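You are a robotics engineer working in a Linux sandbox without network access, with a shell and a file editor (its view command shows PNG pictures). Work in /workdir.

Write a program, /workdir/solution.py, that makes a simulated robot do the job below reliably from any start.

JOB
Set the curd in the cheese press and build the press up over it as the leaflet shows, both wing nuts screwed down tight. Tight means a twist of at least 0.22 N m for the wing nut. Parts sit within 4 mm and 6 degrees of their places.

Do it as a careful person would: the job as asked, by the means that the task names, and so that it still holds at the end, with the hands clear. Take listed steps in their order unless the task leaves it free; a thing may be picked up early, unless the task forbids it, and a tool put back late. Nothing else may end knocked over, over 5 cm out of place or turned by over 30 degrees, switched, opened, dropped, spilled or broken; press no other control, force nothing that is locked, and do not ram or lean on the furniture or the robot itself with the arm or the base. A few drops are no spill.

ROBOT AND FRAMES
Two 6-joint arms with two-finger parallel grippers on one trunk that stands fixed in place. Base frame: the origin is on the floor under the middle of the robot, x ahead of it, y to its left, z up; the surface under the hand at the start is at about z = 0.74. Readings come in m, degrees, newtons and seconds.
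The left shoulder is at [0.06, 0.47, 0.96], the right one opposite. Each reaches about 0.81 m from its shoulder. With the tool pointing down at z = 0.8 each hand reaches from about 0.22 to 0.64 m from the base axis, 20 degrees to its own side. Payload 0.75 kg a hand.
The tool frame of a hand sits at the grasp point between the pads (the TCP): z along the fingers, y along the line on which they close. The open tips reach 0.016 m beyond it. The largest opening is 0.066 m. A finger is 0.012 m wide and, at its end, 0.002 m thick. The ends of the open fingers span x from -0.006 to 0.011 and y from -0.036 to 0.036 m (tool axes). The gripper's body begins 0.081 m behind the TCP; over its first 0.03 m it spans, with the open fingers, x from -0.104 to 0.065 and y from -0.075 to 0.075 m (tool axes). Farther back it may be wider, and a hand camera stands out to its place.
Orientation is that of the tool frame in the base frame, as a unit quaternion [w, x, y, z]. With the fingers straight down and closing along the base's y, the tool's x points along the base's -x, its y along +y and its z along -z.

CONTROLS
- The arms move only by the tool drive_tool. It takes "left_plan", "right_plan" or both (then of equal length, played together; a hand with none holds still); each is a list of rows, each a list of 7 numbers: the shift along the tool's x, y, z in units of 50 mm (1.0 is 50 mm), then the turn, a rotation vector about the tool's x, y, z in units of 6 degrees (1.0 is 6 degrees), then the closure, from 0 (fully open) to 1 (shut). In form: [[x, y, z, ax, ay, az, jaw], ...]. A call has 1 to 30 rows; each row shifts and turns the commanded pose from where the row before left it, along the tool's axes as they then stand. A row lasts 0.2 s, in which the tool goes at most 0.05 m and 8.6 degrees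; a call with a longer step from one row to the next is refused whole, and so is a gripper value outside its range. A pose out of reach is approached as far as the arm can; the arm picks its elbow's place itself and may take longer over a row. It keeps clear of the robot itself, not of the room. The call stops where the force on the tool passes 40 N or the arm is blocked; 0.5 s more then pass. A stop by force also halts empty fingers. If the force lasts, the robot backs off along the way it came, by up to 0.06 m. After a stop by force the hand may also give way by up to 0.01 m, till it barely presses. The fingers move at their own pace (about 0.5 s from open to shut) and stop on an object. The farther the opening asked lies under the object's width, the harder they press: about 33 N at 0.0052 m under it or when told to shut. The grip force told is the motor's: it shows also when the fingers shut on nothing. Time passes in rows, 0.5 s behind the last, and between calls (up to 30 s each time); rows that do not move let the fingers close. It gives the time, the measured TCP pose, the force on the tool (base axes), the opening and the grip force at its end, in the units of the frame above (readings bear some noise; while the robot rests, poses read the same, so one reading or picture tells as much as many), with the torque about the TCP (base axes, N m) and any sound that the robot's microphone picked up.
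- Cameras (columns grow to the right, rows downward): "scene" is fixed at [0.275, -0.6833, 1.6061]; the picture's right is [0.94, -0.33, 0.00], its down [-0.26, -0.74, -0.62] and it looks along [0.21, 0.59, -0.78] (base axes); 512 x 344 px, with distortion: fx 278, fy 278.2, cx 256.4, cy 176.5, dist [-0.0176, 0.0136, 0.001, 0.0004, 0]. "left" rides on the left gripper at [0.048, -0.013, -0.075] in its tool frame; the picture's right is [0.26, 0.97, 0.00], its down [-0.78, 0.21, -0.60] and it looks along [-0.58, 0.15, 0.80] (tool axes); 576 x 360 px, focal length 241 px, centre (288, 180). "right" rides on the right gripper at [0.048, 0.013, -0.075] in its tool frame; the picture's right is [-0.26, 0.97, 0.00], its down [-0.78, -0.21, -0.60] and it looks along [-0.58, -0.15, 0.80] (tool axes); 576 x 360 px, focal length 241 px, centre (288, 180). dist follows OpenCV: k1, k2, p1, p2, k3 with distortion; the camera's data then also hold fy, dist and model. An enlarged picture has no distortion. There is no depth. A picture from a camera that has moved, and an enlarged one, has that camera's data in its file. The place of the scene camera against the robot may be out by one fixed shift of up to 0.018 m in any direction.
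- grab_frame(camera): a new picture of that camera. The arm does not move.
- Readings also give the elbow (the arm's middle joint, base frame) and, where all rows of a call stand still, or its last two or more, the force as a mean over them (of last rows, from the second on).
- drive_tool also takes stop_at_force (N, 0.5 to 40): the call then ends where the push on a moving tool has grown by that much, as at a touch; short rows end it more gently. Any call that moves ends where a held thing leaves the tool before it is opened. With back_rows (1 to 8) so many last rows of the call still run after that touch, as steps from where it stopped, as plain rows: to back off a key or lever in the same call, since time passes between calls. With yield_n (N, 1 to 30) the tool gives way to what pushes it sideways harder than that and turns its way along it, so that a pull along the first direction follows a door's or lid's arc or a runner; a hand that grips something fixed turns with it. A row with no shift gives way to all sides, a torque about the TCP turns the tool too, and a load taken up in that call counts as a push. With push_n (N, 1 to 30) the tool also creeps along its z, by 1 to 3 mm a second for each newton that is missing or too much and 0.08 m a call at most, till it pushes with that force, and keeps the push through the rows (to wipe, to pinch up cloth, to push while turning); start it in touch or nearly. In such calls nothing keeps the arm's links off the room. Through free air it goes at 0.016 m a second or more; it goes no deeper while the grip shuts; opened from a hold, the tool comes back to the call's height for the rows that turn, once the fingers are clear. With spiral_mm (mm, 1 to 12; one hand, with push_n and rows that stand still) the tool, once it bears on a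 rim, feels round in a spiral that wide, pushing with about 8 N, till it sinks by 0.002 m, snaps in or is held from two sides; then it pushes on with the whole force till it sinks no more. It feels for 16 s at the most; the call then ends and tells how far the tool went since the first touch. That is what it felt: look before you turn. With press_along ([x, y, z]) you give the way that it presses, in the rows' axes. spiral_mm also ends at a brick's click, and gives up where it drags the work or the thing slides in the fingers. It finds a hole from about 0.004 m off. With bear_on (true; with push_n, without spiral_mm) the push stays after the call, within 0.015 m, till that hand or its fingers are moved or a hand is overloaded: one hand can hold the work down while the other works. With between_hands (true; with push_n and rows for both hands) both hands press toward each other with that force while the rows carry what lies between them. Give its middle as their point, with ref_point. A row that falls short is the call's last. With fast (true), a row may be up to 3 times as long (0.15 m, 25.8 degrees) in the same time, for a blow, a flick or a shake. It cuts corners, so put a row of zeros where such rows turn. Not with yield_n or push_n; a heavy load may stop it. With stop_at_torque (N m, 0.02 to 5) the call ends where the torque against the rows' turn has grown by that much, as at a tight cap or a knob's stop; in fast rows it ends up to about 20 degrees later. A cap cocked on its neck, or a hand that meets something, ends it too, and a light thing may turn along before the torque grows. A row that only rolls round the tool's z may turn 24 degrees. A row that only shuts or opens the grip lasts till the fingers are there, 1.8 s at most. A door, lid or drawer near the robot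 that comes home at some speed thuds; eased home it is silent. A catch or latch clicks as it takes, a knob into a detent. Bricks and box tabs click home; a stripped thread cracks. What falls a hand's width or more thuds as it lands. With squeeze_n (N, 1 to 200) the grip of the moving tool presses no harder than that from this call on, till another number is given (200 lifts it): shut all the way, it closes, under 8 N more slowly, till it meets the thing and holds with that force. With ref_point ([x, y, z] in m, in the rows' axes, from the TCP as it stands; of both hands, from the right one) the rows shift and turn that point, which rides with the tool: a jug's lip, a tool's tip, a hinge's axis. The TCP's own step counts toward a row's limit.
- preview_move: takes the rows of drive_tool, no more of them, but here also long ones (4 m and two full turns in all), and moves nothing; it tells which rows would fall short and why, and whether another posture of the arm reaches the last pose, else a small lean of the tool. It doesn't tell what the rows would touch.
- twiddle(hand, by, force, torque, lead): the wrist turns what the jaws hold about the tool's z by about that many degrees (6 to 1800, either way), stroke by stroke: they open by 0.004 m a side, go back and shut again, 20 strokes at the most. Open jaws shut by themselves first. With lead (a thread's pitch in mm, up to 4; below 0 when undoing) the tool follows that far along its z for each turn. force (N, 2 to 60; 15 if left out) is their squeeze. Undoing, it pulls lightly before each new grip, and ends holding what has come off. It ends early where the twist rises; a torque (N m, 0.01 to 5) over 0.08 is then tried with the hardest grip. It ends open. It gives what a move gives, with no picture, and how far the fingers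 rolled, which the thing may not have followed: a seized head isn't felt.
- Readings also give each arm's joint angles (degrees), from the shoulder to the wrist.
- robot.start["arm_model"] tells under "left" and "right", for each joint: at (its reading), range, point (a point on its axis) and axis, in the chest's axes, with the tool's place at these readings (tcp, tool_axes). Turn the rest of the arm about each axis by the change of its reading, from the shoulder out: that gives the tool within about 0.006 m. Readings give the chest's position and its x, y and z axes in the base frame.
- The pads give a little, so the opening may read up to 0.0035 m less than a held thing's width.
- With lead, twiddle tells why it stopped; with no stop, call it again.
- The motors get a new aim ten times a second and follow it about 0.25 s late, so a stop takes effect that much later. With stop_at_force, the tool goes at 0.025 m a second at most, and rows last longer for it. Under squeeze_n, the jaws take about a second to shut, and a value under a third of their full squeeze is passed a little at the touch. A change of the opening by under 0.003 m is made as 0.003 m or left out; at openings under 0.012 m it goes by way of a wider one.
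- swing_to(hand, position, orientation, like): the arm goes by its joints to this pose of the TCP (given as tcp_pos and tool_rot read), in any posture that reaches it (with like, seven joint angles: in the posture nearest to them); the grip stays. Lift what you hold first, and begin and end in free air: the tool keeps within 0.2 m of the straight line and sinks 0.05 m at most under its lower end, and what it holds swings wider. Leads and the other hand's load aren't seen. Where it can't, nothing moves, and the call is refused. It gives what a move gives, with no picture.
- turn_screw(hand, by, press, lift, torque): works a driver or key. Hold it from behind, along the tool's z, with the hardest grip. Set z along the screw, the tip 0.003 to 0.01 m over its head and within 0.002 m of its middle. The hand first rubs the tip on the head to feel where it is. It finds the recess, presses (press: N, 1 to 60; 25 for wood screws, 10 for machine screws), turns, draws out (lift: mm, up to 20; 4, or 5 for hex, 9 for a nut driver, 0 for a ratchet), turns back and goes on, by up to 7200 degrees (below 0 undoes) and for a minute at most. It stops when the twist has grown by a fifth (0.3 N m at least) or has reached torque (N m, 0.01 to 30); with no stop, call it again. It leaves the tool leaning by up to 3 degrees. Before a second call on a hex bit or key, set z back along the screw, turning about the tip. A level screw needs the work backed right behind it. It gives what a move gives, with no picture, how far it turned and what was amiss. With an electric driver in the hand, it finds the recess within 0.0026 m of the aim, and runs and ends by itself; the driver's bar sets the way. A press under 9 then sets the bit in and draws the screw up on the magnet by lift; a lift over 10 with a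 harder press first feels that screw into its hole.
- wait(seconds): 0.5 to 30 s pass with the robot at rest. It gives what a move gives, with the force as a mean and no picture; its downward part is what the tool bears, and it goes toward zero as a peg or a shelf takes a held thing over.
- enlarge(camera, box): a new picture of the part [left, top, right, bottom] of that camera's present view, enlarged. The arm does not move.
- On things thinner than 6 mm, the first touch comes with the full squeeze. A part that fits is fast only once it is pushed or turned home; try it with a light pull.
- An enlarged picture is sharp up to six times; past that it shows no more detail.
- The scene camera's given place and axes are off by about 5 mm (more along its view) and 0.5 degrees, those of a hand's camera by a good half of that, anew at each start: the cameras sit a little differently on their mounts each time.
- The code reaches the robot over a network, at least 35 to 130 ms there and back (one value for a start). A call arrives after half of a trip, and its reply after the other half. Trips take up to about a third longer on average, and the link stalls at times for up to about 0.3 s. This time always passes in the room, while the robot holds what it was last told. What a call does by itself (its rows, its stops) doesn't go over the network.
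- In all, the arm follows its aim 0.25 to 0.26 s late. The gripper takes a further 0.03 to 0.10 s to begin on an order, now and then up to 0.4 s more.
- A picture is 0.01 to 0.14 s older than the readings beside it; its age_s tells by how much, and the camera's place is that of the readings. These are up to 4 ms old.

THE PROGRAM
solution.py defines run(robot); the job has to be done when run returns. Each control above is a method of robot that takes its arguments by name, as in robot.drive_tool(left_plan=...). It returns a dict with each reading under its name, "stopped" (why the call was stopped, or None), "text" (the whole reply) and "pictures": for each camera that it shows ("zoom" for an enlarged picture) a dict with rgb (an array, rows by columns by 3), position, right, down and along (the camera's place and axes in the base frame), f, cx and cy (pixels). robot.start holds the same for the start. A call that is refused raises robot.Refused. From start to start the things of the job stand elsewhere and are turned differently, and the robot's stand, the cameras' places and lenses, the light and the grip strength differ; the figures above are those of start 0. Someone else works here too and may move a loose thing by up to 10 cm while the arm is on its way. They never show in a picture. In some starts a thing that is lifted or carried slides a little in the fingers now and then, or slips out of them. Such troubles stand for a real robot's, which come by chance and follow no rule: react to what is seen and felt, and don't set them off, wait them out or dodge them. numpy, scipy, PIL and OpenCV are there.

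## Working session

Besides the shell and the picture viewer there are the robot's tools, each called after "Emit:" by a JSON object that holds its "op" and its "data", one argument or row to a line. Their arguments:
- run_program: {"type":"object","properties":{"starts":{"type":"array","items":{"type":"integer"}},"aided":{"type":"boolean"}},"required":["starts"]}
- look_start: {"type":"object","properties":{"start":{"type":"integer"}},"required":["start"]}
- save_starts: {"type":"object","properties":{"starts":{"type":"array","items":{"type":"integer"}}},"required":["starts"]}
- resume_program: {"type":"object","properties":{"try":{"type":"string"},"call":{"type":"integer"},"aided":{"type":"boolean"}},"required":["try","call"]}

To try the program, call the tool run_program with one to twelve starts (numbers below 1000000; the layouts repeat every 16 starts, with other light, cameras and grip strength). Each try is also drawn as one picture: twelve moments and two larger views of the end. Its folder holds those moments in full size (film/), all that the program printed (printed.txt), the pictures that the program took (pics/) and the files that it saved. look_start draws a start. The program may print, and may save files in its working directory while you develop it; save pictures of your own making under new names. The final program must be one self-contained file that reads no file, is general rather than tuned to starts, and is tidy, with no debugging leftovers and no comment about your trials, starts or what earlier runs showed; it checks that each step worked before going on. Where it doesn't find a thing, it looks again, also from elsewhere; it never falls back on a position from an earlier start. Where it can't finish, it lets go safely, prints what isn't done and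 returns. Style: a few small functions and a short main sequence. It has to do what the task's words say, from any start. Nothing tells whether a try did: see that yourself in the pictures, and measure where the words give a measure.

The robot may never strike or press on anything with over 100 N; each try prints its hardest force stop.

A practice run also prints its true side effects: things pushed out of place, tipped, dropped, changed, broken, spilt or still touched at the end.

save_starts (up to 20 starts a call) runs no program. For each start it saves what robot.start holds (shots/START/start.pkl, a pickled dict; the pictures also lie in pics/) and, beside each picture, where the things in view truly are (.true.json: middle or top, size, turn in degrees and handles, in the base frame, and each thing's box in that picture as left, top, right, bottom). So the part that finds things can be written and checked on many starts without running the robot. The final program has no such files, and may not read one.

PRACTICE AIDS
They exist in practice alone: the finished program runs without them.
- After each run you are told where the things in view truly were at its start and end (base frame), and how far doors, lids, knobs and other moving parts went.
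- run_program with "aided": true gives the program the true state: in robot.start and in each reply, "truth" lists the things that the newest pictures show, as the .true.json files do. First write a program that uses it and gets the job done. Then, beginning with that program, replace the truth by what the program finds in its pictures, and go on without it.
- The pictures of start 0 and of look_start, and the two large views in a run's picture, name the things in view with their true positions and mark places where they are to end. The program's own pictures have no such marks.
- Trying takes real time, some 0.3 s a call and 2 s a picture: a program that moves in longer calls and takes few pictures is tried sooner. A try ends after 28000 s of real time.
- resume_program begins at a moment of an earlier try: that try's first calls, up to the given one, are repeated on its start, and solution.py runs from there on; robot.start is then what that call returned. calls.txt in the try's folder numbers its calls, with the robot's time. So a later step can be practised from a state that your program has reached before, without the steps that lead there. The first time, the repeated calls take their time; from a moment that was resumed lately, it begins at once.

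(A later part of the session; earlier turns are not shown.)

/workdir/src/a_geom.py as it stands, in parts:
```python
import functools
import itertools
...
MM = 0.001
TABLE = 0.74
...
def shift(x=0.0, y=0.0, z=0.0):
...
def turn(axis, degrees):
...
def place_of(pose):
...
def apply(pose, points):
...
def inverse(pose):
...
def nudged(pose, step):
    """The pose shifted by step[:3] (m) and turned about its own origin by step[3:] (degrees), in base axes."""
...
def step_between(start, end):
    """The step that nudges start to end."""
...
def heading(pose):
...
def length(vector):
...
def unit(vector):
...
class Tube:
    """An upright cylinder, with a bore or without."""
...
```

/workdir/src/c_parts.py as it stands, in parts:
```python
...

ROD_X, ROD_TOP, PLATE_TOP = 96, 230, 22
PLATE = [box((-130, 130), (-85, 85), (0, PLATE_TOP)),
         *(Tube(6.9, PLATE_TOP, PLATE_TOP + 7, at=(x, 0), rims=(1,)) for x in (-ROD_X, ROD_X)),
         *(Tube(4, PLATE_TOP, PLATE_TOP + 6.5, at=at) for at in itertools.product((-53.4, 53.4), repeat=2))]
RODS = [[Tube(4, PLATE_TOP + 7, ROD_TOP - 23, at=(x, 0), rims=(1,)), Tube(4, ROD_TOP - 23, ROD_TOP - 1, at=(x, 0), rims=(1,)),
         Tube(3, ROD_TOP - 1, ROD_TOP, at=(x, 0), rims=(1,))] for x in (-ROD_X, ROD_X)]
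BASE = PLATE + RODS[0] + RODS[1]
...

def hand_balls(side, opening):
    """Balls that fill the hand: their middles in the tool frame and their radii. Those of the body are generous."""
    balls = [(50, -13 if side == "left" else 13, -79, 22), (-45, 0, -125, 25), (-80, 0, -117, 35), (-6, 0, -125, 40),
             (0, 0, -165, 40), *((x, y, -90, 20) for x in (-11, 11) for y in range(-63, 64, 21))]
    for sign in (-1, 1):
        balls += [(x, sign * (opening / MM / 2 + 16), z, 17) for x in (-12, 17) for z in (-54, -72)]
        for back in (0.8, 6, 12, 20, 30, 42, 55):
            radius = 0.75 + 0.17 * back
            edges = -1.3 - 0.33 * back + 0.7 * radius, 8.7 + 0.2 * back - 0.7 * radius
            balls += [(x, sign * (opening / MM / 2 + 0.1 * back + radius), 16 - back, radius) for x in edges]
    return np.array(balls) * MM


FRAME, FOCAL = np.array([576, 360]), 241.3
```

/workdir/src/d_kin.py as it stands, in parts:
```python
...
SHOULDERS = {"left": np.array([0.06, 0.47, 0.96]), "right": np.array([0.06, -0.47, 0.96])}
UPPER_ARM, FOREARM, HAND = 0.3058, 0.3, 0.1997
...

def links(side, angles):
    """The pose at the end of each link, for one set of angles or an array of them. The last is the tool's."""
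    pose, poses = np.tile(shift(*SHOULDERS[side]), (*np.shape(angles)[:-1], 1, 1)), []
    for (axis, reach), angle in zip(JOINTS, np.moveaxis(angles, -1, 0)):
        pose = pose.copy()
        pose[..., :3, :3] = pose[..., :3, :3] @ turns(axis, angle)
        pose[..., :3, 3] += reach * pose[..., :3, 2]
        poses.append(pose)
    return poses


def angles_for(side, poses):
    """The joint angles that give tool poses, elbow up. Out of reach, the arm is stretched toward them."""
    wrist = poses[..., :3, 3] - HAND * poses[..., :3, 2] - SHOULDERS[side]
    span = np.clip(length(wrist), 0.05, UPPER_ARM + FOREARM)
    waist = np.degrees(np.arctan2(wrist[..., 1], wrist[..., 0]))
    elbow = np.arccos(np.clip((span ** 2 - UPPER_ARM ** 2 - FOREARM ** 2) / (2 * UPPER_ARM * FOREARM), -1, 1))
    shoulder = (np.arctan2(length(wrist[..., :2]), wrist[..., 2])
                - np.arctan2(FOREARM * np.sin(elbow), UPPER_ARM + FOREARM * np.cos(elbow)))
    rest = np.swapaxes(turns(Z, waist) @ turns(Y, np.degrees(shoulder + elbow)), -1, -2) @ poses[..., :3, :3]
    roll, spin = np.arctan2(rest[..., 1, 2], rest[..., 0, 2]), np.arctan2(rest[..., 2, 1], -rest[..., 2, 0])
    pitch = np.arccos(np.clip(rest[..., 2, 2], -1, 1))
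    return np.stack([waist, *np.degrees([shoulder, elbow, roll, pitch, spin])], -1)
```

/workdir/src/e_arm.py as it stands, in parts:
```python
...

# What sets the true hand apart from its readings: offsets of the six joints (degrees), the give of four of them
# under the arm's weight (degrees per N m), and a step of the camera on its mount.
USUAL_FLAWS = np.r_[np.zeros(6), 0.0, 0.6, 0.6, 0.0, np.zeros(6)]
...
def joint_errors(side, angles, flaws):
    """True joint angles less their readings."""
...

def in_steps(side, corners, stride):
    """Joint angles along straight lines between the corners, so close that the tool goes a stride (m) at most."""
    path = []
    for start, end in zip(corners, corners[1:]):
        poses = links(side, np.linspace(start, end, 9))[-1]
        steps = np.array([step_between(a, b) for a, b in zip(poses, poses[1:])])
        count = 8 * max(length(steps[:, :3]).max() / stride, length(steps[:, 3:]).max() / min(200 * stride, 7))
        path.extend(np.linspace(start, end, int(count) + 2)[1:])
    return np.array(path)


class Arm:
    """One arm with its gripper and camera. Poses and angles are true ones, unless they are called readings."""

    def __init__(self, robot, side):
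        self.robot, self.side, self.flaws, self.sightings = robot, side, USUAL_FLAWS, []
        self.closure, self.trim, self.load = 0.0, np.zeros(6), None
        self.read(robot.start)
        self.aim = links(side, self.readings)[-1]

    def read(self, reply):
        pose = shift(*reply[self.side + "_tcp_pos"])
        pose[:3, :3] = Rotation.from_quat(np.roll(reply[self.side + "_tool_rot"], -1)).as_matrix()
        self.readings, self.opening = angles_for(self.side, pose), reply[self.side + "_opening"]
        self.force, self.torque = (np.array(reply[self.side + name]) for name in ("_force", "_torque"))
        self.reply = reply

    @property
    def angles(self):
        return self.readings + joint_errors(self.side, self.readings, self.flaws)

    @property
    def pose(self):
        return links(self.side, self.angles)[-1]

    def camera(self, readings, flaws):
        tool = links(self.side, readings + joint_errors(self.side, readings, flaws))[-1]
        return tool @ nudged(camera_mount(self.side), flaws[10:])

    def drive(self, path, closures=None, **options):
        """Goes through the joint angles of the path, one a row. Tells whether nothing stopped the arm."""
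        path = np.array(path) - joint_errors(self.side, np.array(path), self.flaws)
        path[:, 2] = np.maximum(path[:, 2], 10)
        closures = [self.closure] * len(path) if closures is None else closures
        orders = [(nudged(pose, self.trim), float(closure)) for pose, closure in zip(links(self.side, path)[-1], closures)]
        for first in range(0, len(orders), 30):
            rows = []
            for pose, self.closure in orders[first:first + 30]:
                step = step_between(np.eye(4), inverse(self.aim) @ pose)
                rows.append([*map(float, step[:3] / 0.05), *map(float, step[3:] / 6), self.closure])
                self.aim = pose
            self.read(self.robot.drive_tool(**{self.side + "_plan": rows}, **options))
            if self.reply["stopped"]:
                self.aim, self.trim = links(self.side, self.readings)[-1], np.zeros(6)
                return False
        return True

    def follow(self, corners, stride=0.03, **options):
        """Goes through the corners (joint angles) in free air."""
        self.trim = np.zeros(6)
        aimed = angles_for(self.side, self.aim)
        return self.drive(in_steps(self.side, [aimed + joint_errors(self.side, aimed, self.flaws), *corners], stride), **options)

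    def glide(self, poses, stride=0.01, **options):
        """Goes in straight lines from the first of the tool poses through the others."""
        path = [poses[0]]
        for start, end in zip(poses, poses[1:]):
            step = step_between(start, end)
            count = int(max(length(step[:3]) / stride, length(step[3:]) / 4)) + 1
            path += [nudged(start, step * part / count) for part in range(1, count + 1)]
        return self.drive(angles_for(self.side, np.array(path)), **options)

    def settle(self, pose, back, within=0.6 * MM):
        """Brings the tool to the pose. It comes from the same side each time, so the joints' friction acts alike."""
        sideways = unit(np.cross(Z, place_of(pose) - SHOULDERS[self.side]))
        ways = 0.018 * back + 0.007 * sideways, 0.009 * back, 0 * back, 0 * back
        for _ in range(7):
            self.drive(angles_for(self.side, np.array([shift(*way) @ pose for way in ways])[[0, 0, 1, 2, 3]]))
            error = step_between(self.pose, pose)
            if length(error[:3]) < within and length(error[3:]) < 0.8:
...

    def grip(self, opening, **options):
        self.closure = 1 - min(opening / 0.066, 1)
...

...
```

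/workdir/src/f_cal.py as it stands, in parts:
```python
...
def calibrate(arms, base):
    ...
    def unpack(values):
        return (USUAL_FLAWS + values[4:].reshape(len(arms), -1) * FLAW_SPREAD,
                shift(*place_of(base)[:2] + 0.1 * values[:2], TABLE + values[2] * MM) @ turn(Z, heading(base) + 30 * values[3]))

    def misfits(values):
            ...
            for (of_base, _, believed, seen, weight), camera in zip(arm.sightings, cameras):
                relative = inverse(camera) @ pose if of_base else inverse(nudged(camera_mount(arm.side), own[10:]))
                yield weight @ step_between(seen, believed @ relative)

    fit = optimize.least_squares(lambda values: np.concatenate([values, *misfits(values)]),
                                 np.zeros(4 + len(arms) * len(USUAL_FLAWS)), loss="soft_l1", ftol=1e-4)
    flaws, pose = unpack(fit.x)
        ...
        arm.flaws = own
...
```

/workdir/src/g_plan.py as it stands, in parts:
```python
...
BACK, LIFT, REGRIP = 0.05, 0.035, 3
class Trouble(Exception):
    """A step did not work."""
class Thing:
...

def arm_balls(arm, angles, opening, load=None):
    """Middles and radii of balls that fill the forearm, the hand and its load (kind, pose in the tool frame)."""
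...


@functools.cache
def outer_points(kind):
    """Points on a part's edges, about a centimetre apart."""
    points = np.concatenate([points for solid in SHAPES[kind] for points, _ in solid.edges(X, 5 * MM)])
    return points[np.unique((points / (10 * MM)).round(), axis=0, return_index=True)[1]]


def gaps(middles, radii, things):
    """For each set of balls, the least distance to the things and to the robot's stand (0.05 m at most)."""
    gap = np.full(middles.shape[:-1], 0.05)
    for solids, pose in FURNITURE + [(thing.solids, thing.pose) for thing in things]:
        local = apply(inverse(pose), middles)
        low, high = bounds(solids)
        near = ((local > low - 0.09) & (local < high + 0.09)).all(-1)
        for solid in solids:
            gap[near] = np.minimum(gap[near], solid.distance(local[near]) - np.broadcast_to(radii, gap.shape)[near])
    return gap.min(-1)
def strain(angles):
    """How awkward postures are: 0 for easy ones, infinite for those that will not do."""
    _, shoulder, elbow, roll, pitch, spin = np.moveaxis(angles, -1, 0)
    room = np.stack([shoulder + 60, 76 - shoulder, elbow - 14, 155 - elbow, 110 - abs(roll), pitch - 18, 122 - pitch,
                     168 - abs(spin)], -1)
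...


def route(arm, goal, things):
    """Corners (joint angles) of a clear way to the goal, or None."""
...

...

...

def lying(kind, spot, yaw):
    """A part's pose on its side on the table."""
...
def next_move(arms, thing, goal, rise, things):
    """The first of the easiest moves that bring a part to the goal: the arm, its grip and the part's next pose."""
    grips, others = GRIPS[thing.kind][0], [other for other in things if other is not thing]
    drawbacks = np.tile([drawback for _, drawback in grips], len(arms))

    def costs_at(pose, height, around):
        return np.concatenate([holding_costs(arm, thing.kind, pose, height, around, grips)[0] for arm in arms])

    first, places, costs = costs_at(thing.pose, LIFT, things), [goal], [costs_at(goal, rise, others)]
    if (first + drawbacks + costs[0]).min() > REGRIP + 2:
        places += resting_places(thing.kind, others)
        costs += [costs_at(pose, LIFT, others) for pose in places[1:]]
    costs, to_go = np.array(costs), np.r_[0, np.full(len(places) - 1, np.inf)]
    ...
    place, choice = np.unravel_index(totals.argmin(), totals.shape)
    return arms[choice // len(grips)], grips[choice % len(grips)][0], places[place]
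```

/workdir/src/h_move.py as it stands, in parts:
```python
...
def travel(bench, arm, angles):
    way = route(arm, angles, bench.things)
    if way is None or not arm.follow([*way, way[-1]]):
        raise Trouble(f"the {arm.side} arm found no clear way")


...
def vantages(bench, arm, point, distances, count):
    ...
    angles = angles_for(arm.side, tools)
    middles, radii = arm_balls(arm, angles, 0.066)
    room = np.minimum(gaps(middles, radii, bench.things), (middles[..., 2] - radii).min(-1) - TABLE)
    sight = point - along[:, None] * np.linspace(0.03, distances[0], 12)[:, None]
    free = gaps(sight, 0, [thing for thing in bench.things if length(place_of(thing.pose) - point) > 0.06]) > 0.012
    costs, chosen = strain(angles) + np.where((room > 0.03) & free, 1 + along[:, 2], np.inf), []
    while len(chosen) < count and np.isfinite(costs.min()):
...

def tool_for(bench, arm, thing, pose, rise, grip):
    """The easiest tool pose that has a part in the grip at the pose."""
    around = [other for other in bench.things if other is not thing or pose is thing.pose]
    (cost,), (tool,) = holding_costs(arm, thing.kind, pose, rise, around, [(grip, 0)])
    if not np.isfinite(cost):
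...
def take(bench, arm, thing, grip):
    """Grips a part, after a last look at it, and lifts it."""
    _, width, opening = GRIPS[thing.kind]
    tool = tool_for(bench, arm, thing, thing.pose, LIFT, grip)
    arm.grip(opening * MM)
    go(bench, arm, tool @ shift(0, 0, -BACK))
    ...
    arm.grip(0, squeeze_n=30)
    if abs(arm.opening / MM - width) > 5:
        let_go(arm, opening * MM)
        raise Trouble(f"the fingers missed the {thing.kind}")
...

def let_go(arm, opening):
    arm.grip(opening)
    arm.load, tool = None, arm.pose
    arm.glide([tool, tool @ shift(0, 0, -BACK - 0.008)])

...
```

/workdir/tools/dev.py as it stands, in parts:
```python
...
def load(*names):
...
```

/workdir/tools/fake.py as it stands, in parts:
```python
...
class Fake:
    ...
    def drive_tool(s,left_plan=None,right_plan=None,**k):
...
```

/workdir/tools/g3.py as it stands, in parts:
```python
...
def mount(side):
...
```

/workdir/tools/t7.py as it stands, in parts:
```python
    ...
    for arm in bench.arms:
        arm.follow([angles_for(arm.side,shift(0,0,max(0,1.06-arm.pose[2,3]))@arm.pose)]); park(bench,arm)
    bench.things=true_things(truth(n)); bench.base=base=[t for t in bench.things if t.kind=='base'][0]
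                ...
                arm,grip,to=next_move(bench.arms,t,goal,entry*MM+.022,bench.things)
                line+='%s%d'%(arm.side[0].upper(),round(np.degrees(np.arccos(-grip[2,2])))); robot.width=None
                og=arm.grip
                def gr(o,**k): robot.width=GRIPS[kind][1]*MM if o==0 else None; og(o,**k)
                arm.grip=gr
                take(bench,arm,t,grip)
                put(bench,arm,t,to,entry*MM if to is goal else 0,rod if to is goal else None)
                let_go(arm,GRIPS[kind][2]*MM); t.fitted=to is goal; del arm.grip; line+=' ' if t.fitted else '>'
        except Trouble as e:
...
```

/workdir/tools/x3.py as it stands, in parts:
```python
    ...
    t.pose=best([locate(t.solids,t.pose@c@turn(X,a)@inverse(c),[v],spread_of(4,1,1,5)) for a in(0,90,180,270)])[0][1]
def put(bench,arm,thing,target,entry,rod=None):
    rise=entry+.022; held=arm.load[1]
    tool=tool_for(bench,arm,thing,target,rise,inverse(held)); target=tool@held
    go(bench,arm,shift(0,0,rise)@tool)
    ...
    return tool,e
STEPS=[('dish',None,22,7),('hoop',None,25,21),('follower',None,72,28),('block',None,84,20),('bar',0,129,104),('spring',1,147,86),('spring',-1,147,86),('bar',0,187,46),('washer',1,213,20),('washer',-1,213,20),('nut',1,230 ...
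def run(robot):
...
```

View /workdir/pics/m.png

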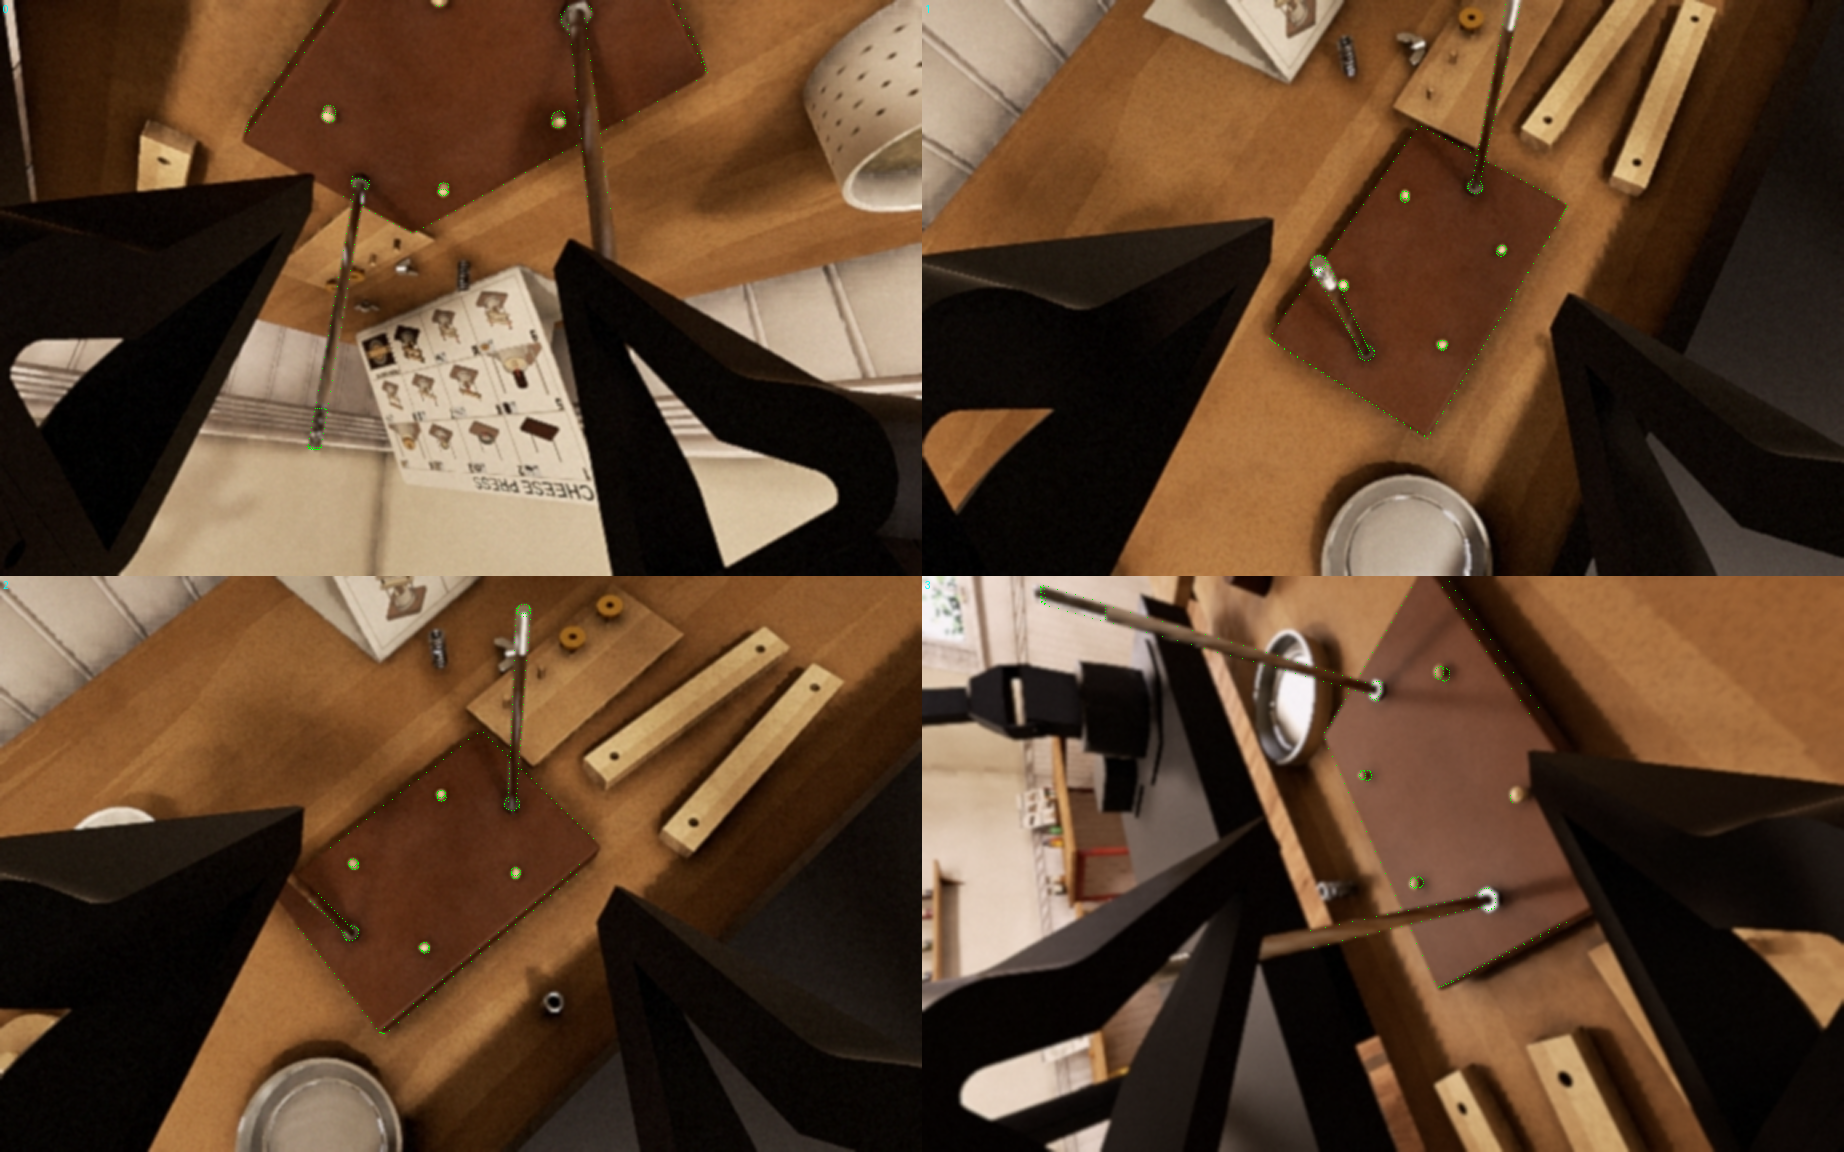

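```bash
cd /workdir; python3 - <<'E'
import re
def edit(p,*pairs):
    s=open(p).read()
    for a,b in pairs:
        assert a in s,(p,a); s=s.replace(a,b)
    open(p,'w').write(s)
edit('src/d_kin.py',('def links(side, angles)','def links(shoulder, angles)'),('shift(*SHOULDERS[side])','shift(*shoulder)'),('def angles_for(side, poses)','def angles_for(shoulder, poses)'),('- SHOULDERS[side]','- shoulder'),
 ('''    shoulder = (np.arctan2(length(wrist[..., :2]), wrist[..., 2])
                - np.arctan2(FOREARM * np.sin(elbow), UPPER_ARM + FOREARM * np.cos(elbow)))''','''    lean = (np.arctan2(length(wrist[..., :2]), wrist[..., 2])
            - np.arctan2(FOREARM * np.sin(elbow), UPPER_ARM + FOREARM * np.cos(elbow)))'''),('np.degrees(shoulder + elbow)','np.degrees(lean + elbow)'),('[shoulder, elbow, roll','[lean, elbow, roll'))
s=open('src/e_arm.py').read()
a=s.index('# What sets'); b=s.index('def in_steps')
s=s[:a]+'''# What sets the true hand apart from its readings: offsets of the six joints (degrees), a shift of the shoulder,
# and a step of the camera on its mount.
FLAW_SPREAD = np.r_[1.5, 1.5, 1.5, 3, 3, 3, 3 * MM, 3 * MM, 1 * MM, [5 * MM] * 3, [0.25] * 3]


'''+s[b:]
open('src/e_arm.py','w').write(s)
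edit('src/e_arm.py',('def in_steps(side,','def in_steps(shoulder,'),('links(side, np.linspace','links(shoulder, np.linspace'),
 ('robot, side, USUAL_FLAWS, []','robot, side, 0 * FLAW_SPREAD, []'),
 ('self.aim = links(side, self.readings)[-1]','self.aim = self.readings'),
 ('angles_for(self.side, pose), reply','angles_for(SHOULDERS[self.side], pose), reply'),
 ('''    @property
    def angles(self):
        return self.readings + joint_errors(self.side, self.readings, self.flaws)
''','''    @property
    def shoulder(self):
        return SHOULDERS[self.side] + self.flaws[6:9]

    @property
    def angles(self):
        return self.readings + self.flaws[:6]
'''),('return links(self.side, self.angles)[-1]','return links(self.shoulder, self.angles)[-1]'),
 ('links(self.side, readings + joint_errors(self.side, readings, flaws))[-1]','links(SHOULDERS[self.side] + flaws[6:9], readings + flaws[:6])[-1]'),('flaws[10:]','flaws[9:]'))
s=open('src/e_arm.py').read()
a=s.index('    def drive('); b=s.index('    def grip(')
s=s[:a]+'''    def drive(self, path, closures=None, **options):
        """Goes through the joint angles of the path, one a row. Tells whether nothing stopped the arm."""
        path = np.array(path) - self.flaws[:6]
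        path[:, 2] = np.maximum(path[:, 2], 10)
        orders = list(zip(path, [self.closure] * len(path) if closures is None else closures))
        for first in range(0, len(orders), 30):
            rows = []
            for aim, self.closure in orders[first:first + 30]:
                before, after = links(self.shoulder, np.array([self.aim, aim]))[-1]
                step = step_between(np.eye(4), inverse(before) @ after).round(7)
                rows.append([float(value) for value in (*step[:3] / 0.05, *step[3:] / 6, self.closure)])
                self.aim = aim
            self.read(self.robot.drive_tool(**{self.side + "_plan": rows}, **options))
            if self.reply["stopped"]:
                self.aim, self.trim = self.readings, np.zeros(6)
                return False
        return True

    def follow(self, corners, stride=0.03, **options):
        """Goes through the corners (joint angles) in free air."""
        self.trim = np.zeros(6)
        return self.drive(in_steps(self.shoulder, [self.aim + self.flaws[:6], *corners], stride), **options)

    def aims_for(self, poses):
        return angles_for(self.shoulder, np.array([nudged(pose, self.trim) for pose in poses]))

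    def glide(self, poses, stride=0.01, **options):
        """Goes in straight lines from the first of the tool poses through the others."""
        path = [poses[0]]
        for start, end in zip(poses, poses[1:]):
            step = step_between(start, end)
            count = int(max(length(step[:3]) / stride, length(step[3:]) / 4)) + 1
            path += [nudged(start, step * part / count) for part in range(1, count + 1)]
        aims = self.aims_for(path)
        return self.drive([*in_steps(self.shoulder, [self.aim + self.flaws[:6], aims[0]], 0.02), *aims[1:]], **options)

    def settle(self, pose, back, within=0.6 * MM):
        """Brings the tool to the pose. It comes from the same side each time, so the joints' friction acts alike."""
        sideways = unit(np.cross(Z, place_of(pose) - self.shoulder))
        start = shift(*0.018 * back + 0.007 * sideways) @ pose
        for _ in range(7):
            self.glide([start, start, shift(*0.009 * back) @ pose, pose, pose], 0.015)
            error = step_between(self.pose, pose)
            if length(error[:3]) < within and length(error[3:]) < 0.8:
                break
            self.trim = self.trim + error * [0.9, 0.9, 0.9, 0.6, 0.6, 0.6]

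'''+s[b:]
open('src/e_arm.py','w').write(s)
edit('src/f_cal.py',('USUAL_FLAWS + values[4:]','values[3:]'),('''shift(*place_of(base)[:2] + 0.1 * values[:2], TABLE + values[2] * MM) @ turn(Z, heading(base) + 30 * values[3])''','''shift(*place_of(base)[:2] + 0.1 * values[:2], TABLE) @ turn(Z, heading(base) + 30 * values[2])'''),('own[10:]','own[9:]'),('4 + len(arms) * len(USUAL_FLAWS)','3 + len(arms) * len(FLAW_SPREAD)'))
edit('src/c_parts.py',('96, 230, 22','95.7, 233.5, 25'),('(0, PLATE_TOP))','(3, PLATE_TOP))'),('Tube(6.9,','Tube(7,'),('[[Tube(4, PLATE_TOP + 7','[[Tube(3.75, PLATE_TOP + 7'),('Tube(3, ROD_TOP - 1','Tube(3.2, ROD_TOP - 1'),('ROD_TOP - 23','ROD_TOP - 23.5'))
s=open('src/c_parts.py').read()
a=s.index('def hand_balls'); b=s.index('FRAME, FOCAL')
s=s[:a]+'''@functools.cache
def hand_balls(side):
    """Balls that fill the shut hand: middle in the tool frame, radius, and their share of the opening along y."""
    body = [(50, -13 if side == "left" else 13, -79, 20), (-6, 0, -125, 40), (0, 0, -165, 40), (-45, 0, -122, 25),
            *((x, y, z, 15) for x in (-70, -91) for y in (-10, 10) for z in (-109, -127)),
            *((x, y, -92, 17) for x in (-12, 12) for y in range(-63, 64, 21))]
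    finger = [(x, 16, z, 17) for x in (-12, 17) for z in (-54, -72)]
    for back in (0.8, 6, 12, 20, 30, 42, 55):
        radius = 0.75 + 0.17 * back
        edges = -1.3 - 0.33 * back + 0.7 * radius, 8.7 + 0.2 * back - 0.7 * radius
        finger += [(x, 0.1 * back + radius, 16 - back, radius) for x in edges]
    return np.array([(*np.array(ball) * MM, 0) for ball in body]
                    + [(*np.array(ball) * [1, sign, 1, 1] * MM, sign / 2) for ball in finger for sign in (-1, 1)])


'''+s[b:]
open('src/c_parts.py','w').write(s)
edit('src/a_geom.py',('import functools','import collections\nimport functools'))
s=open('src/g_plan.py').read()
a=s.index('def arm_balls'); b=s.index('@functools.cache')
s=s[:a]+'''def arm_balls(arm, angles, openings, load=None):
    """For some postures: middles and radii of balls that fill the hand, the forearm and the hand's load."""
    balls, poses = hand_balls(arm.side), links(arm.shoulder, angles)
    if load:
        points = apply(load[1], outer_points(load[0].kind))
        balls = np.r_[balls, np.c_[points, np.zeros((len(points), 2))]]
    hand = balls[:, :3] + np.reshape(openings, (-1, 1, 1)) * balls[:, 4:] * Y
    hand = hand @ np.swapaxes(poses[5][:, :3, :3], 1, 2) + poses[5][:, None, :3, 3]
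    forearm = poses[2][:, None, :3, 3] - np.linspace(0, FOREARM, 7)[:, None] * poses[2][:, None, :3, 2]
    return np.concatenate([hand, forearm], 1), np.r_[balls[:, 3], [45 * MM] * 7]


'''+s[b:]
a=s.index('def route'); b=s.index('def lying')
s=s[:a]+'''def room(arm, angles, things):
    """For some postures: how far the arm and its load keep from the things and the table."""
    middles, radii = arm_balls(arm, angles, arm.opening, arm.load)
    things = [thing for thing in things if not (arm.load and thing is arm.load[0])]
    return np.minimum(gaps(middles, radii, things), (middles[..., 2] - radii).min(-1) - TABLE)


def route(arm, goal, things, margin):
    """Corners (joint angles) of a way to the goal that keeps the margin wherever its ends allow, or None."""
    def clear(start, end):
        path = in_steps(arm.shoulder, [start, end], 0.012)
        away = length(links(arm.shoulder, path)[-1][:, None, :3, 3] - ends[:, :3, 3])
        return (room(arm, path, things) > np.minimum((room_at_ends - 3 * MM + 0.15 * away).min(1), margin)).all()

    ends = links(arm.shoulder, np.array([arm.angles, goal]))[-1]
    room_at_ends, chance = room(arm, np.array([arm.angles, goal]), things), np.random.default_rng(0)
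    shifts = [*np.outer(np.arange(0.04, 0.33, 0.04), Z), *chance.uniform((-0.15, -0.15, 0), (0.1, 0.15, 0.35), (40, 3))]
    stops = angles_for(arm.shoulder, np.array([shift(*by) @ end for end in ends for by in shifts]))
    stops[:, 2] = np.maximum(stops[:, 2], 16)
    stops = np.r_[[arm.angles, goal], stops[np.isfinite(strain(stops)) & (room(arm, stops, things) > margin)]]
    costs, checked = length((stops[:, None] - stops) * [1, 1, 0.7, 0.3, 0.3, 0.1]) + 5, set()
    for _ in range(250):
        before, way = csgraph.dijkstra(costs, indices=0, return_predecessors=True)[1], [1]
        while way[0] > 0:
            way.insert(0, before[way[0]])
        if way[0] < 0:
            break
        blocked = next((leg for leg in zip(way, way[1:]) if leg not in checked and not clear(*stops[list(leg)])), None)
        if blocked is None:
            return stops[way[1:]]
        checked.update(itertools.takewhile(lambda leg: leg != blocked, zip(way, way[1:])))
        costs[blocked] = np.inf
    return None


# ---------------------------------------------------------------- grips

# The tool's pose in a part's frame, the part's width between the fingers, the opening to come with, and a drawback.
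Grip = collections.namedtuple("Grip", "pose width opening drawback")


def leaning(point, depth, width, most, drawback=0.0, frame=np.eye(4)):
    """Grips that shut along the frame's y on a point that lies depth behind the tips (mm), at leans up to the most."""
    return [Grip(shift(*np.array(point) * MM) @ frame @ turn(Y, 180 + lean) @ shift(-3.7 * MM, 0, (depth - 16) * MM),
                 width * MM, (width + 14) * MM, drawback + (lean / 45) ** 2) for lean in range(-most, most + 1, 10)]


GRIPS = {"dish": leaning((0, 68.2, 16), 8, 3.7, 50),
         "hoop": leaning((0, 47, 65), 9, 4, 50),
         "follower": leaning((0, 0, 22), 6, 20, 40),
         "block": leaning((0, 0, 35), 9, 43, 60),
         "bar": [grip for x in (-40, -20, 0, 20, 40) for grip in leaning((x, 0, 10.5), 6, 34, 50, abs(x) / 100)],
         "spring": leaning((0, 0, 28), 7, 18, 90),
         "washer": leaning((0, 0, 1.5), 4, 26, 60),
         "nut": leaning((0, 0, 15.5), 4, 41, 90) + leaning((5.5, 0, 5.5), 3.5, 11, 40, 2, turn(Y, 90) @ turn(Z, 90))}


def look_alikes(kind, pose):
    """The poses in which a part fills the same space."""
    spins = [turn(Z, angle) for angle in range(0, 360, 180 if kind in ("bar", "nut") else 15)]
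    flips = [np.eye(4)] + [shift(0, 0, 40 * MM) @ turn(X, 180)] * (kind == "spring")
    return np.array([pose @ flip @ spin for flip in flips for spin in spins])


def holding_costs(arm, kind, pose, rise, things, grips):
    """For each grip: how awkward it is to hold a part with it at the pose and up to rise above, and the tool's pose."""
    tools = look_alikes(kind, pose) @ np.array([grip.pose for grip in grips])[:, None]
    angles = angles_for(arm.shoulder, np.array([tools, *(tools @ shift(0, 0, -BACK * part) for part in (0.5, 1)),
                                                *(shift(0, 0, rise * part) @ tools for part in (0.5, 1))]))
    costs = strain(angles).max(0) + np.where((np.ptp(angles, axis=0).max(-1) < 70) & (abs(tools[..., 2, 1]) < 0.6), 0, np.inf)
    fit = np.nonzero(np.isfinite(costs))
    if len(fit[0]):
        openings = np.tile(np.array([grip.opening for grip in grips])[fit[0]], len(angles))
        middles, radii = arm_balls(arm, angles[:, fit[0], fit[1]].reshape(-1, 6), openings)
        gap = gaps(middles, radii, things).reshape(len(angles), -1).min(0)
        above = (middles[..., 2] - radii).min(-1)[:len(gap)] - TABLE
        costs[fit] += np.where((gap > 0.5 * MM) & (above > 0), 2 * np.exp(-abs(gap) / (5 * MM)), np.inf) + 5 * tools[fit][:, 2, 1] ** 2
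    return costs.min(1), tools[np.arange(len(grips)), costs.argmin(1)]


'''+s[b:]
open('src/g_plan.py','w').write(s)
edit('src/g_plan.py',('GRIPS[thing.kind][0], [other','GRIPS[thing.kind], [other'),('[drawback for _, drawback in grips]','[grip.drawback for grip in grips]'),('grips[choice % len(grips)][0]','grips[choice % len(grips)]'))
edit('src/h_move.py',('''    way = route(arm, angles, bench.things)
    if way is None or not arm.follow([*way, way[-1]]):
        raise Trouble(f"the {arm.side} arm found no clear way")
''','''    """Moves the arm by a clear way, the slower the narrower that is."""
    for margin in (0.03, 0.017, 0.009):
        way = route(arm, angles, bench.things, margin)
        if way is not None:
            if arm.follow(np.repeat(way, 2, axis=0), 1.2 * margin):
                return
            break
    raise Trouble(f"the {arm.side} arm found no clear way")
'''),('angles_for(arm.side','angles_for(arm.shoulder'),
('''    middles, radii = arm_balls(arm, angles, 0.066)
    room = np.minimum(gaps(middles, radii, bench.things), (middles[..., 2] - radii).min(-1) - TABLE)
''',''),('(room > 0.03)','(room(arm, angles, bench.things) > 0.03)'),('[(grip, 0)]','[grip]'),
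('''    _, width, opening = GRIPS[thing.kind]
''',''),('arm.grip(opening * MM)','arm.grip(grip.opening)'),('abs(arm.opening / MM - width) > 5','abs(arm.opening - grip.width) > 5 * MM'),('let_go(arm, opening * MM)','let_go(arm, grip.opening)'))
edit('tools/x3.py',('angles_for(arm.side','angles_for(arm.shoulder'),('def put(bench,arm,thing,target','def put(bench,arm,grip,thing,target'),('rise,inverse(held))','rise,grip._replace(pose=inverse(held)))'),('grip[2,2]','grip.pose[2,2]'),('put(bench,arm,t,to','put(bench,arm,grip,t,to'),('GRIPS[kind][2]*MM','grip.opening'),('*.096','*ROD_X*MM'),
("STEPS=[('dish',None,22,7),('hoop',None,25,21),('follower',None,72,28),('block',None,84,20),('bar',0,129,104),('spring',1,147,86),('spring',-1,147,86),('bar',0,187,46),('washer',1,213,20),('washer',-1,213,20),('nut',1,230,3),('nut',-1,230,3)]",
"STEPS=[('dish',None,25,7),('hoop',None,28,21),('follower',None,75,28),('block',None,87,20),('bar',0,132,102),('spring',1,150,84),('spring',-1,150,84),('bar',0,190,44),('washer',1,214,20),('washer',-1,214,20),('nut',1,231,3),('nut',-1,231,3)]"))
edit('tools/t7.py',('angles_for(arm.side','angles_for(arm.shoulder'),('grip[2,2]','grip.pose[2,2]'),('GRIPS[kind][1]*MM','grip.width'),('GRIPS[kind][2]*MM','grip.opening'),('put(bench,arm,t,to','put(bench,arm,grip,t,to'),('*.096','*ROD_X*MM'))
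E
cd tools; export OMP_NUM_THREADS=1 OPENBLAS_NUM_THREADS=1; time (python3 t7.py 0 1 2 3 4 5 6 7 > /tmp/a.txt 2>&1 & python3 t7.py 8 9 10 11 12 13 14 15 > /tmp/b.txt 2>&1; wait); cat /tmp/a.txt /tmp/b.txt
```

```text
0: dish:L0 hoop:L30 follower:L20 block:R10 bar:X(to its place) spring:R10 spring:R40 bar:R10 washer:R0 washer:R30 nut:X(to its place) nut:R50  129 954 17
1: dish:L10 hoop:L20 follower:L20 block:L20 bar:X(to its place) spring:R30 spring:L30 bar:R10 washer:R0 washer:R20 nut:R80 nut:R40  143 1084 14
2: dish:L10 hoop:L10 follower:L20 block:L20 bar:X(to its place) spring:L20 spring:R10 bar:R20 washer:R40 washer:R10 nut:R90>R60 nut:R90>R40  164 1161 18
3: dish:L0 hoop:L0 follower:L0 block:L0 bar:R10 spring:R20 spring:L0 bar:R20 washer:R0 washer:R40 nut:R90>R40 nut:R90>R50  178 1329 19
4: dish:L0 hoop:L40 follower:L10 block:L0 bar:R10 spring:R0 spring:X(to its place) bar:R20 washer:R10 washer:R40 nut:R50 nut:X(to its place)  127 938 17
5: dish:L0 hoop:L0 follower:L10 block:L10 bar:X(to its place) spring:R10 spring:R50 bar:R20 washer:R0 washer:R40 nut:R90>R40 nut:R50  156 1216 21
6: dish:L0 hoop:L10 follower:L10 block:L10 bar:R10 spring:R0 bar:R20 washer:R0 washer:R40 nut:R40 nut:R90>R40  152 1140 15
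7: dish:L0 hoop:L40 follower:L10 block:L10 bar:L30>L10 spring:R20 spring:R30>L0 bar:R40 washer:R20 washer:R60 nut:R40  167 1267 22
8: dish:L0 hoop:L40 follower:L20 block:L0 bar:L30>L0 spring:R30 spring:R50 bar:R30 washer:R10 washer:R50 nut:R90>R40 nut:R70  181 1367 25
9: dish:L10 hoop:L10 follower:L20 block:L30 bar:X(to its place) spring:R0 spring:R20 bar:R10 washer:R0 washer:R10 nut:R90 nut:R70  142 1062 15
10: dish:L0 hoop:L40 follower:L0 block:L10 bar:R20 spring:R10 spring:R40 bar:R10 washer:R0 washer:R30 nut:R50 nut:X(to its place)  141 1050 12
Traceback (most recent call last):
  File "/workdir/tools/t7.py", line 11, in <module>
    arm.follow([angles_for(arm.shoulder,shift(0,0,max(0,1.06-arm.pose[2,3]))@arm.pose)]); park(bench,arm)
    ~~~~~~~~~~^^^^^^^^^^^^^^^^^^^^^^^^^^^^^^^^^^^^^^^^^^^^^^^^^^^^^^^^^^^^^^^^^^^^^^^^^^
  File "/workdir/src/e_arm.py", line 74, in follow
    return self.drive(in_steps(self.shoulder, [self.aim + self.flaws[:6], *corners], stride), **options)
           ~~~~~~~~~~^^^^^^^^^^^^^^^^^^^^^^^^^^^^^^^^^^^^^^^^^^^^^^^^^^^^^^^^^^^^^^^^^^^^^^^^^^^^^^^^^^^
  File "/workdir/src/e_arm.py", line 65, in drive
    self.read(self.robot.drive_tool(**{self.side + "_plan": rows}, **options))
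              ~~~~~~~~~~~~~~~~~~~~~^^^^^^^^^^^^^^^^^^^^^^^^^^^^^^^^^^^^^^^^^^
  File "/workdir/tools/fake.py", line 17, in drive_tool
    assert np.linalg.norm(r[:3])<=1 and (np.linalg.norm(r[3:6])*6<=8.6 or (abs(r[5])<=4 and np.abs(r[3:5]).max()<1e-9)),r
           ^^^^^^^^^^^^^^^^^^^^^^^^^^^^^^^^^^^^^^^^^^^^^^^^^^^^^^^^^^^^^^^^^^^^^^^^^^^^^^^^^^^^^^^^^^^^^^^^^^^^^^^^^^^^
AssertionError: [ 0.2387  0.3623  0.449  -1.3909  0.9183 -0.0012  0.    ]
real	2m23.591s
user	3m12.675s
sys	0m0.833s
```

```bash
cd /workdir; cat > tools/ed.py <<'E'
def edit(p,*pairs):
    p='/workdir/'+p; s=open(p).read()
    for a,b in pairs:
        assert a in s,(p,a); s=s.replace(a,b)
    open(p,'w').write(s)
def between(p,a,b,new):
    p='/workdir/'+p; s=open(p).read(); i=s.index(a); j=s.index(b,i+1) if b else len(s); open(p,'w').write(s[:i]+new+s[j:])
E
cd tools; python3 - <<'E'
from ed import *
between('src/e_arm.py','def in_steps','class Arm','''def in_steps(shoulder, corners, stride):
    """Joint angles along straight lines between the corners, so close that the tool goes a stride (m) at most."""
    path = []
    for start, end in zip(corners, corners[1:]):
        poses = links(shoulder, np.linspace(start, end, 9))[-1]
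        spins = Rotation.from_matrix(poses[1:, :3, :3] @ np.swapaxes(poses[:-1, :3, :3], 1, 2)).magnitude()
        count = 8 * max(length(np.diff(poses[:, :3, 3], axis=0)).max() / stride, np.degrees(spins).max() / min(300 * stride, 8))
        path.extend(np.linspace(start, end, int(count) + 2)[1:])
    return np.array(path)


''')
edit('src/e_arm.py',('''in_steps(self.shoulder, [self.aim + self.flaws[:6], *corners], stride), **options)''','''corners, stride, **options)'''),
('''[*in_steps(self.shoulder, [self.aim + self.flaws[:6], aims[0]], 0.02), *aims[1:]], **options)''','''aims, 0.02, **options)'''),
('''        aims = self.aims_for(path)
        return self.drive(aims, 0.02''','''        return self.drive(self.aims_for(path), 0.02'''))
between('src/e_arm.py','    def drive(','    def follow','''    def send(self, orders, **options):
        """Plays rows, each given as joint readings to aim at and a closure. Tells whether nothing stopped the arm."""
        for first in range(0, len(orders), 30):
            rows = []
            for aim, self.closure in orders[first:first + 30]:
                before, after = links(self.shoulder, np.array([self.aim, aim]))[-1]
                step = step_between(np.eye(4), inverse(before) @ after).round(7)
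                rows.append([float(value) for value in (*step[:3] / 0.05, *step[3:] / 6, self.closure)])
                self.aim = aim
            self.read(self.robot.drive_tool(**{self.side + "_plan": rows}, **options))
            if self.reply["stopped"]:
                self.aim, self.trim = self.readings, np.zeros(6)
                return False
        return True

    def drive(self, corners, stride, **options):
        corners = np.array(corners) - self.flaws[:6]
        corners[:, 2] = np.maximum(corners[:, 2], 10)
        return self.send([(aim, self.closure) for aim in in_steps(self.shoulder, [self.aim, *corners], stride)], **options)

''')
edit('src/g_plan.py',('def holding_costs(arm, kind, pose, rise, things, grips)','def holding_costs(arm, kind, pose, back, rise, things, grips)'),('-BACK * part','-back * part'),
('''with it at the pose and up to rise above, and the tool's pose."""''','''with it at the pose, and the tool's pose for that.
    The hand needs room to come from back along its axis and to go up by rise."""'''),
('''    def costs_at(pose, height, around):
        return np.concatenate([holding_costs(arm, thing.kind, pose, height, around, grips)[0] for arm in arms])''','''    def costs_at(pose, *needs):
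        return np.concatenate([holding_costs(arm, thing.kind, pose, *needs, grips)[0] for arm in arms])'''),
('costs_at(thing.pose, LIFT','costs_at(thing.pose, BACK, LIFT'),('costs_at(goal, rise','costs_at(goal, 0, rise'),('costs_at(pose, LIFT','costs_at(pose, BACK, LIFT'),('3.5, 11, 40, 2','3.5, 11, 50, 2'),('(-40, -20, 0, 20, 40)','(-50, -25, 0, 25, 50)'))
edit('src/h_move.py',('def tool_for(bench, arm, thing, pose, rise, grip)','def tool_for(bench, arm, thing, pose, back, rise, grip)'),('pose, rise, around','pose, back, rise, around'),('thing.pose, LIFT, grip','thing.pose, BACK, LIFT, grip'),
('''def let_go(arm, opening):''','''def let_go(arm, opening, rise):'''),('tool @ shift(0, 0, -BACK - 0.008)','shift(0, 0, rise + 0.008) @ tool'),('let_go(arm, grip.opening)','let_go(arm, grip.opening, LIFT)'))
edit('tools/x3.py',('thing,target,rise,','thing,target,0,rise,'),('let_go(arm,grip.opening)','let_go(arm,grip.opening,entry*MM+.02 if to is goal else LIFT)'))
edit('tools/t7.py',('let_go(arm,grip.opening)','let_go(arm,grip.opening,entry*MM+.02 if to is goal else LIFT)'))
E
export OMP_NUM_THREADS=1 OPENBLAS_NUM_THREADS=1; time (python3 t7.py 0 1 2 4 5 9 > /tmp/a.txt 2>&1 & python3 t7.py 10 11 12 13 14 15 > /tmp/b.txt 2>&1; wait); cat /tmp/a.txt /tmp/b.txt; cd ..; python3 tools/build.py tools/aid.py tools/dbg.py tools/x3.py
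```

```text
0: dish:L0 hoop:L30 follower:L20 block:R10 bar:X(to its place) spring:R10 spring:R40 bar:R10 washer:R0 washer:R30 nut:X(to its place) nut:R50  127 944 16
1: dish:L10 hoop:L20 follower:L20 block:L20 bar:X(to its place) spring:R30 spring:L30 bar:R10 washer:R0 washer:R20 nut:R80 nut:R40  143 1060 12
2: dish:L10 hoop:L10 follower:L20 block:L20 bar:R40 spring:L20 spring:R10 bar:R20 washer:R40 washer:R10 nut:R90>R60 nut:R90>R40  177 1314 16
4: dish:L0 hoop:L40 follower:L10 block:L0 bar:R30 spring:R0 spring:X(to its place) bar:R20 washer:R10 washer:R40 nut:R50 nut:X(to its place)  127 925 16
5: dish:L0 hoop:L0 follower:L10 block:L10 bar:R30 spring:R10 spring:R50 bar:R20 washer:R0 washer:R40 nut:R90>R40 nut:R50  165 1256 18
9: dish:L10 hoop:L10 follower:L20 block:L30 bar:X(to its place) spring:R0 spring:R20 bar:R10 washer:R0 washer:R10 nut:R90 nut:R70  142 1046 15
10: dish:L0 hoop:L40 follower:L0 block:L10 bar:R20 spring:R10 spring:R40 bar:R10 washer:R0 washer:R30 nut:R50 nut:X(to its place)  138 1040 12
11: dish:L10 hoop:L20 follower:L20 block:L30 bar:R20 spring:R0 bar:R0 washer:R0 washer:R0 nut:R50 nut:R50  141 1003 7
12: dish:L20 hoop:L20 follower:L30 block:L30 bar:R0>R50 spring:R0>L50 bar:R50 washer:X(to its place) washer:R30 nut:X(to its place) nut:R50  140 1054 16
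13: dish:L0 hoop:L20 follower:L10 block:L10 bar:R0 spring:L20 spring:R20 bar:R10 washer:R30 washer:R0 nut:L50  143 1069 10
14: dish:L0 hoop:L0 follower:L10 block:L10 bar:X(to its place) spring:L40 spring:L0 bar:X(to its place) washer:R40 washer:R30 nut:R90>L50 nut:R90>L70  153 1094 16
15: dish:L0 hoop:L40 follower:L20 block:L20 bar:R40 spring:R10 spring:R50 bar:R30 washer:R10 washer:R50 nut:R90>R40 nut:R60  165 1247 17
975 lines
real	1m34.063s
user	2m48.743s
sys	0m0.832s
```

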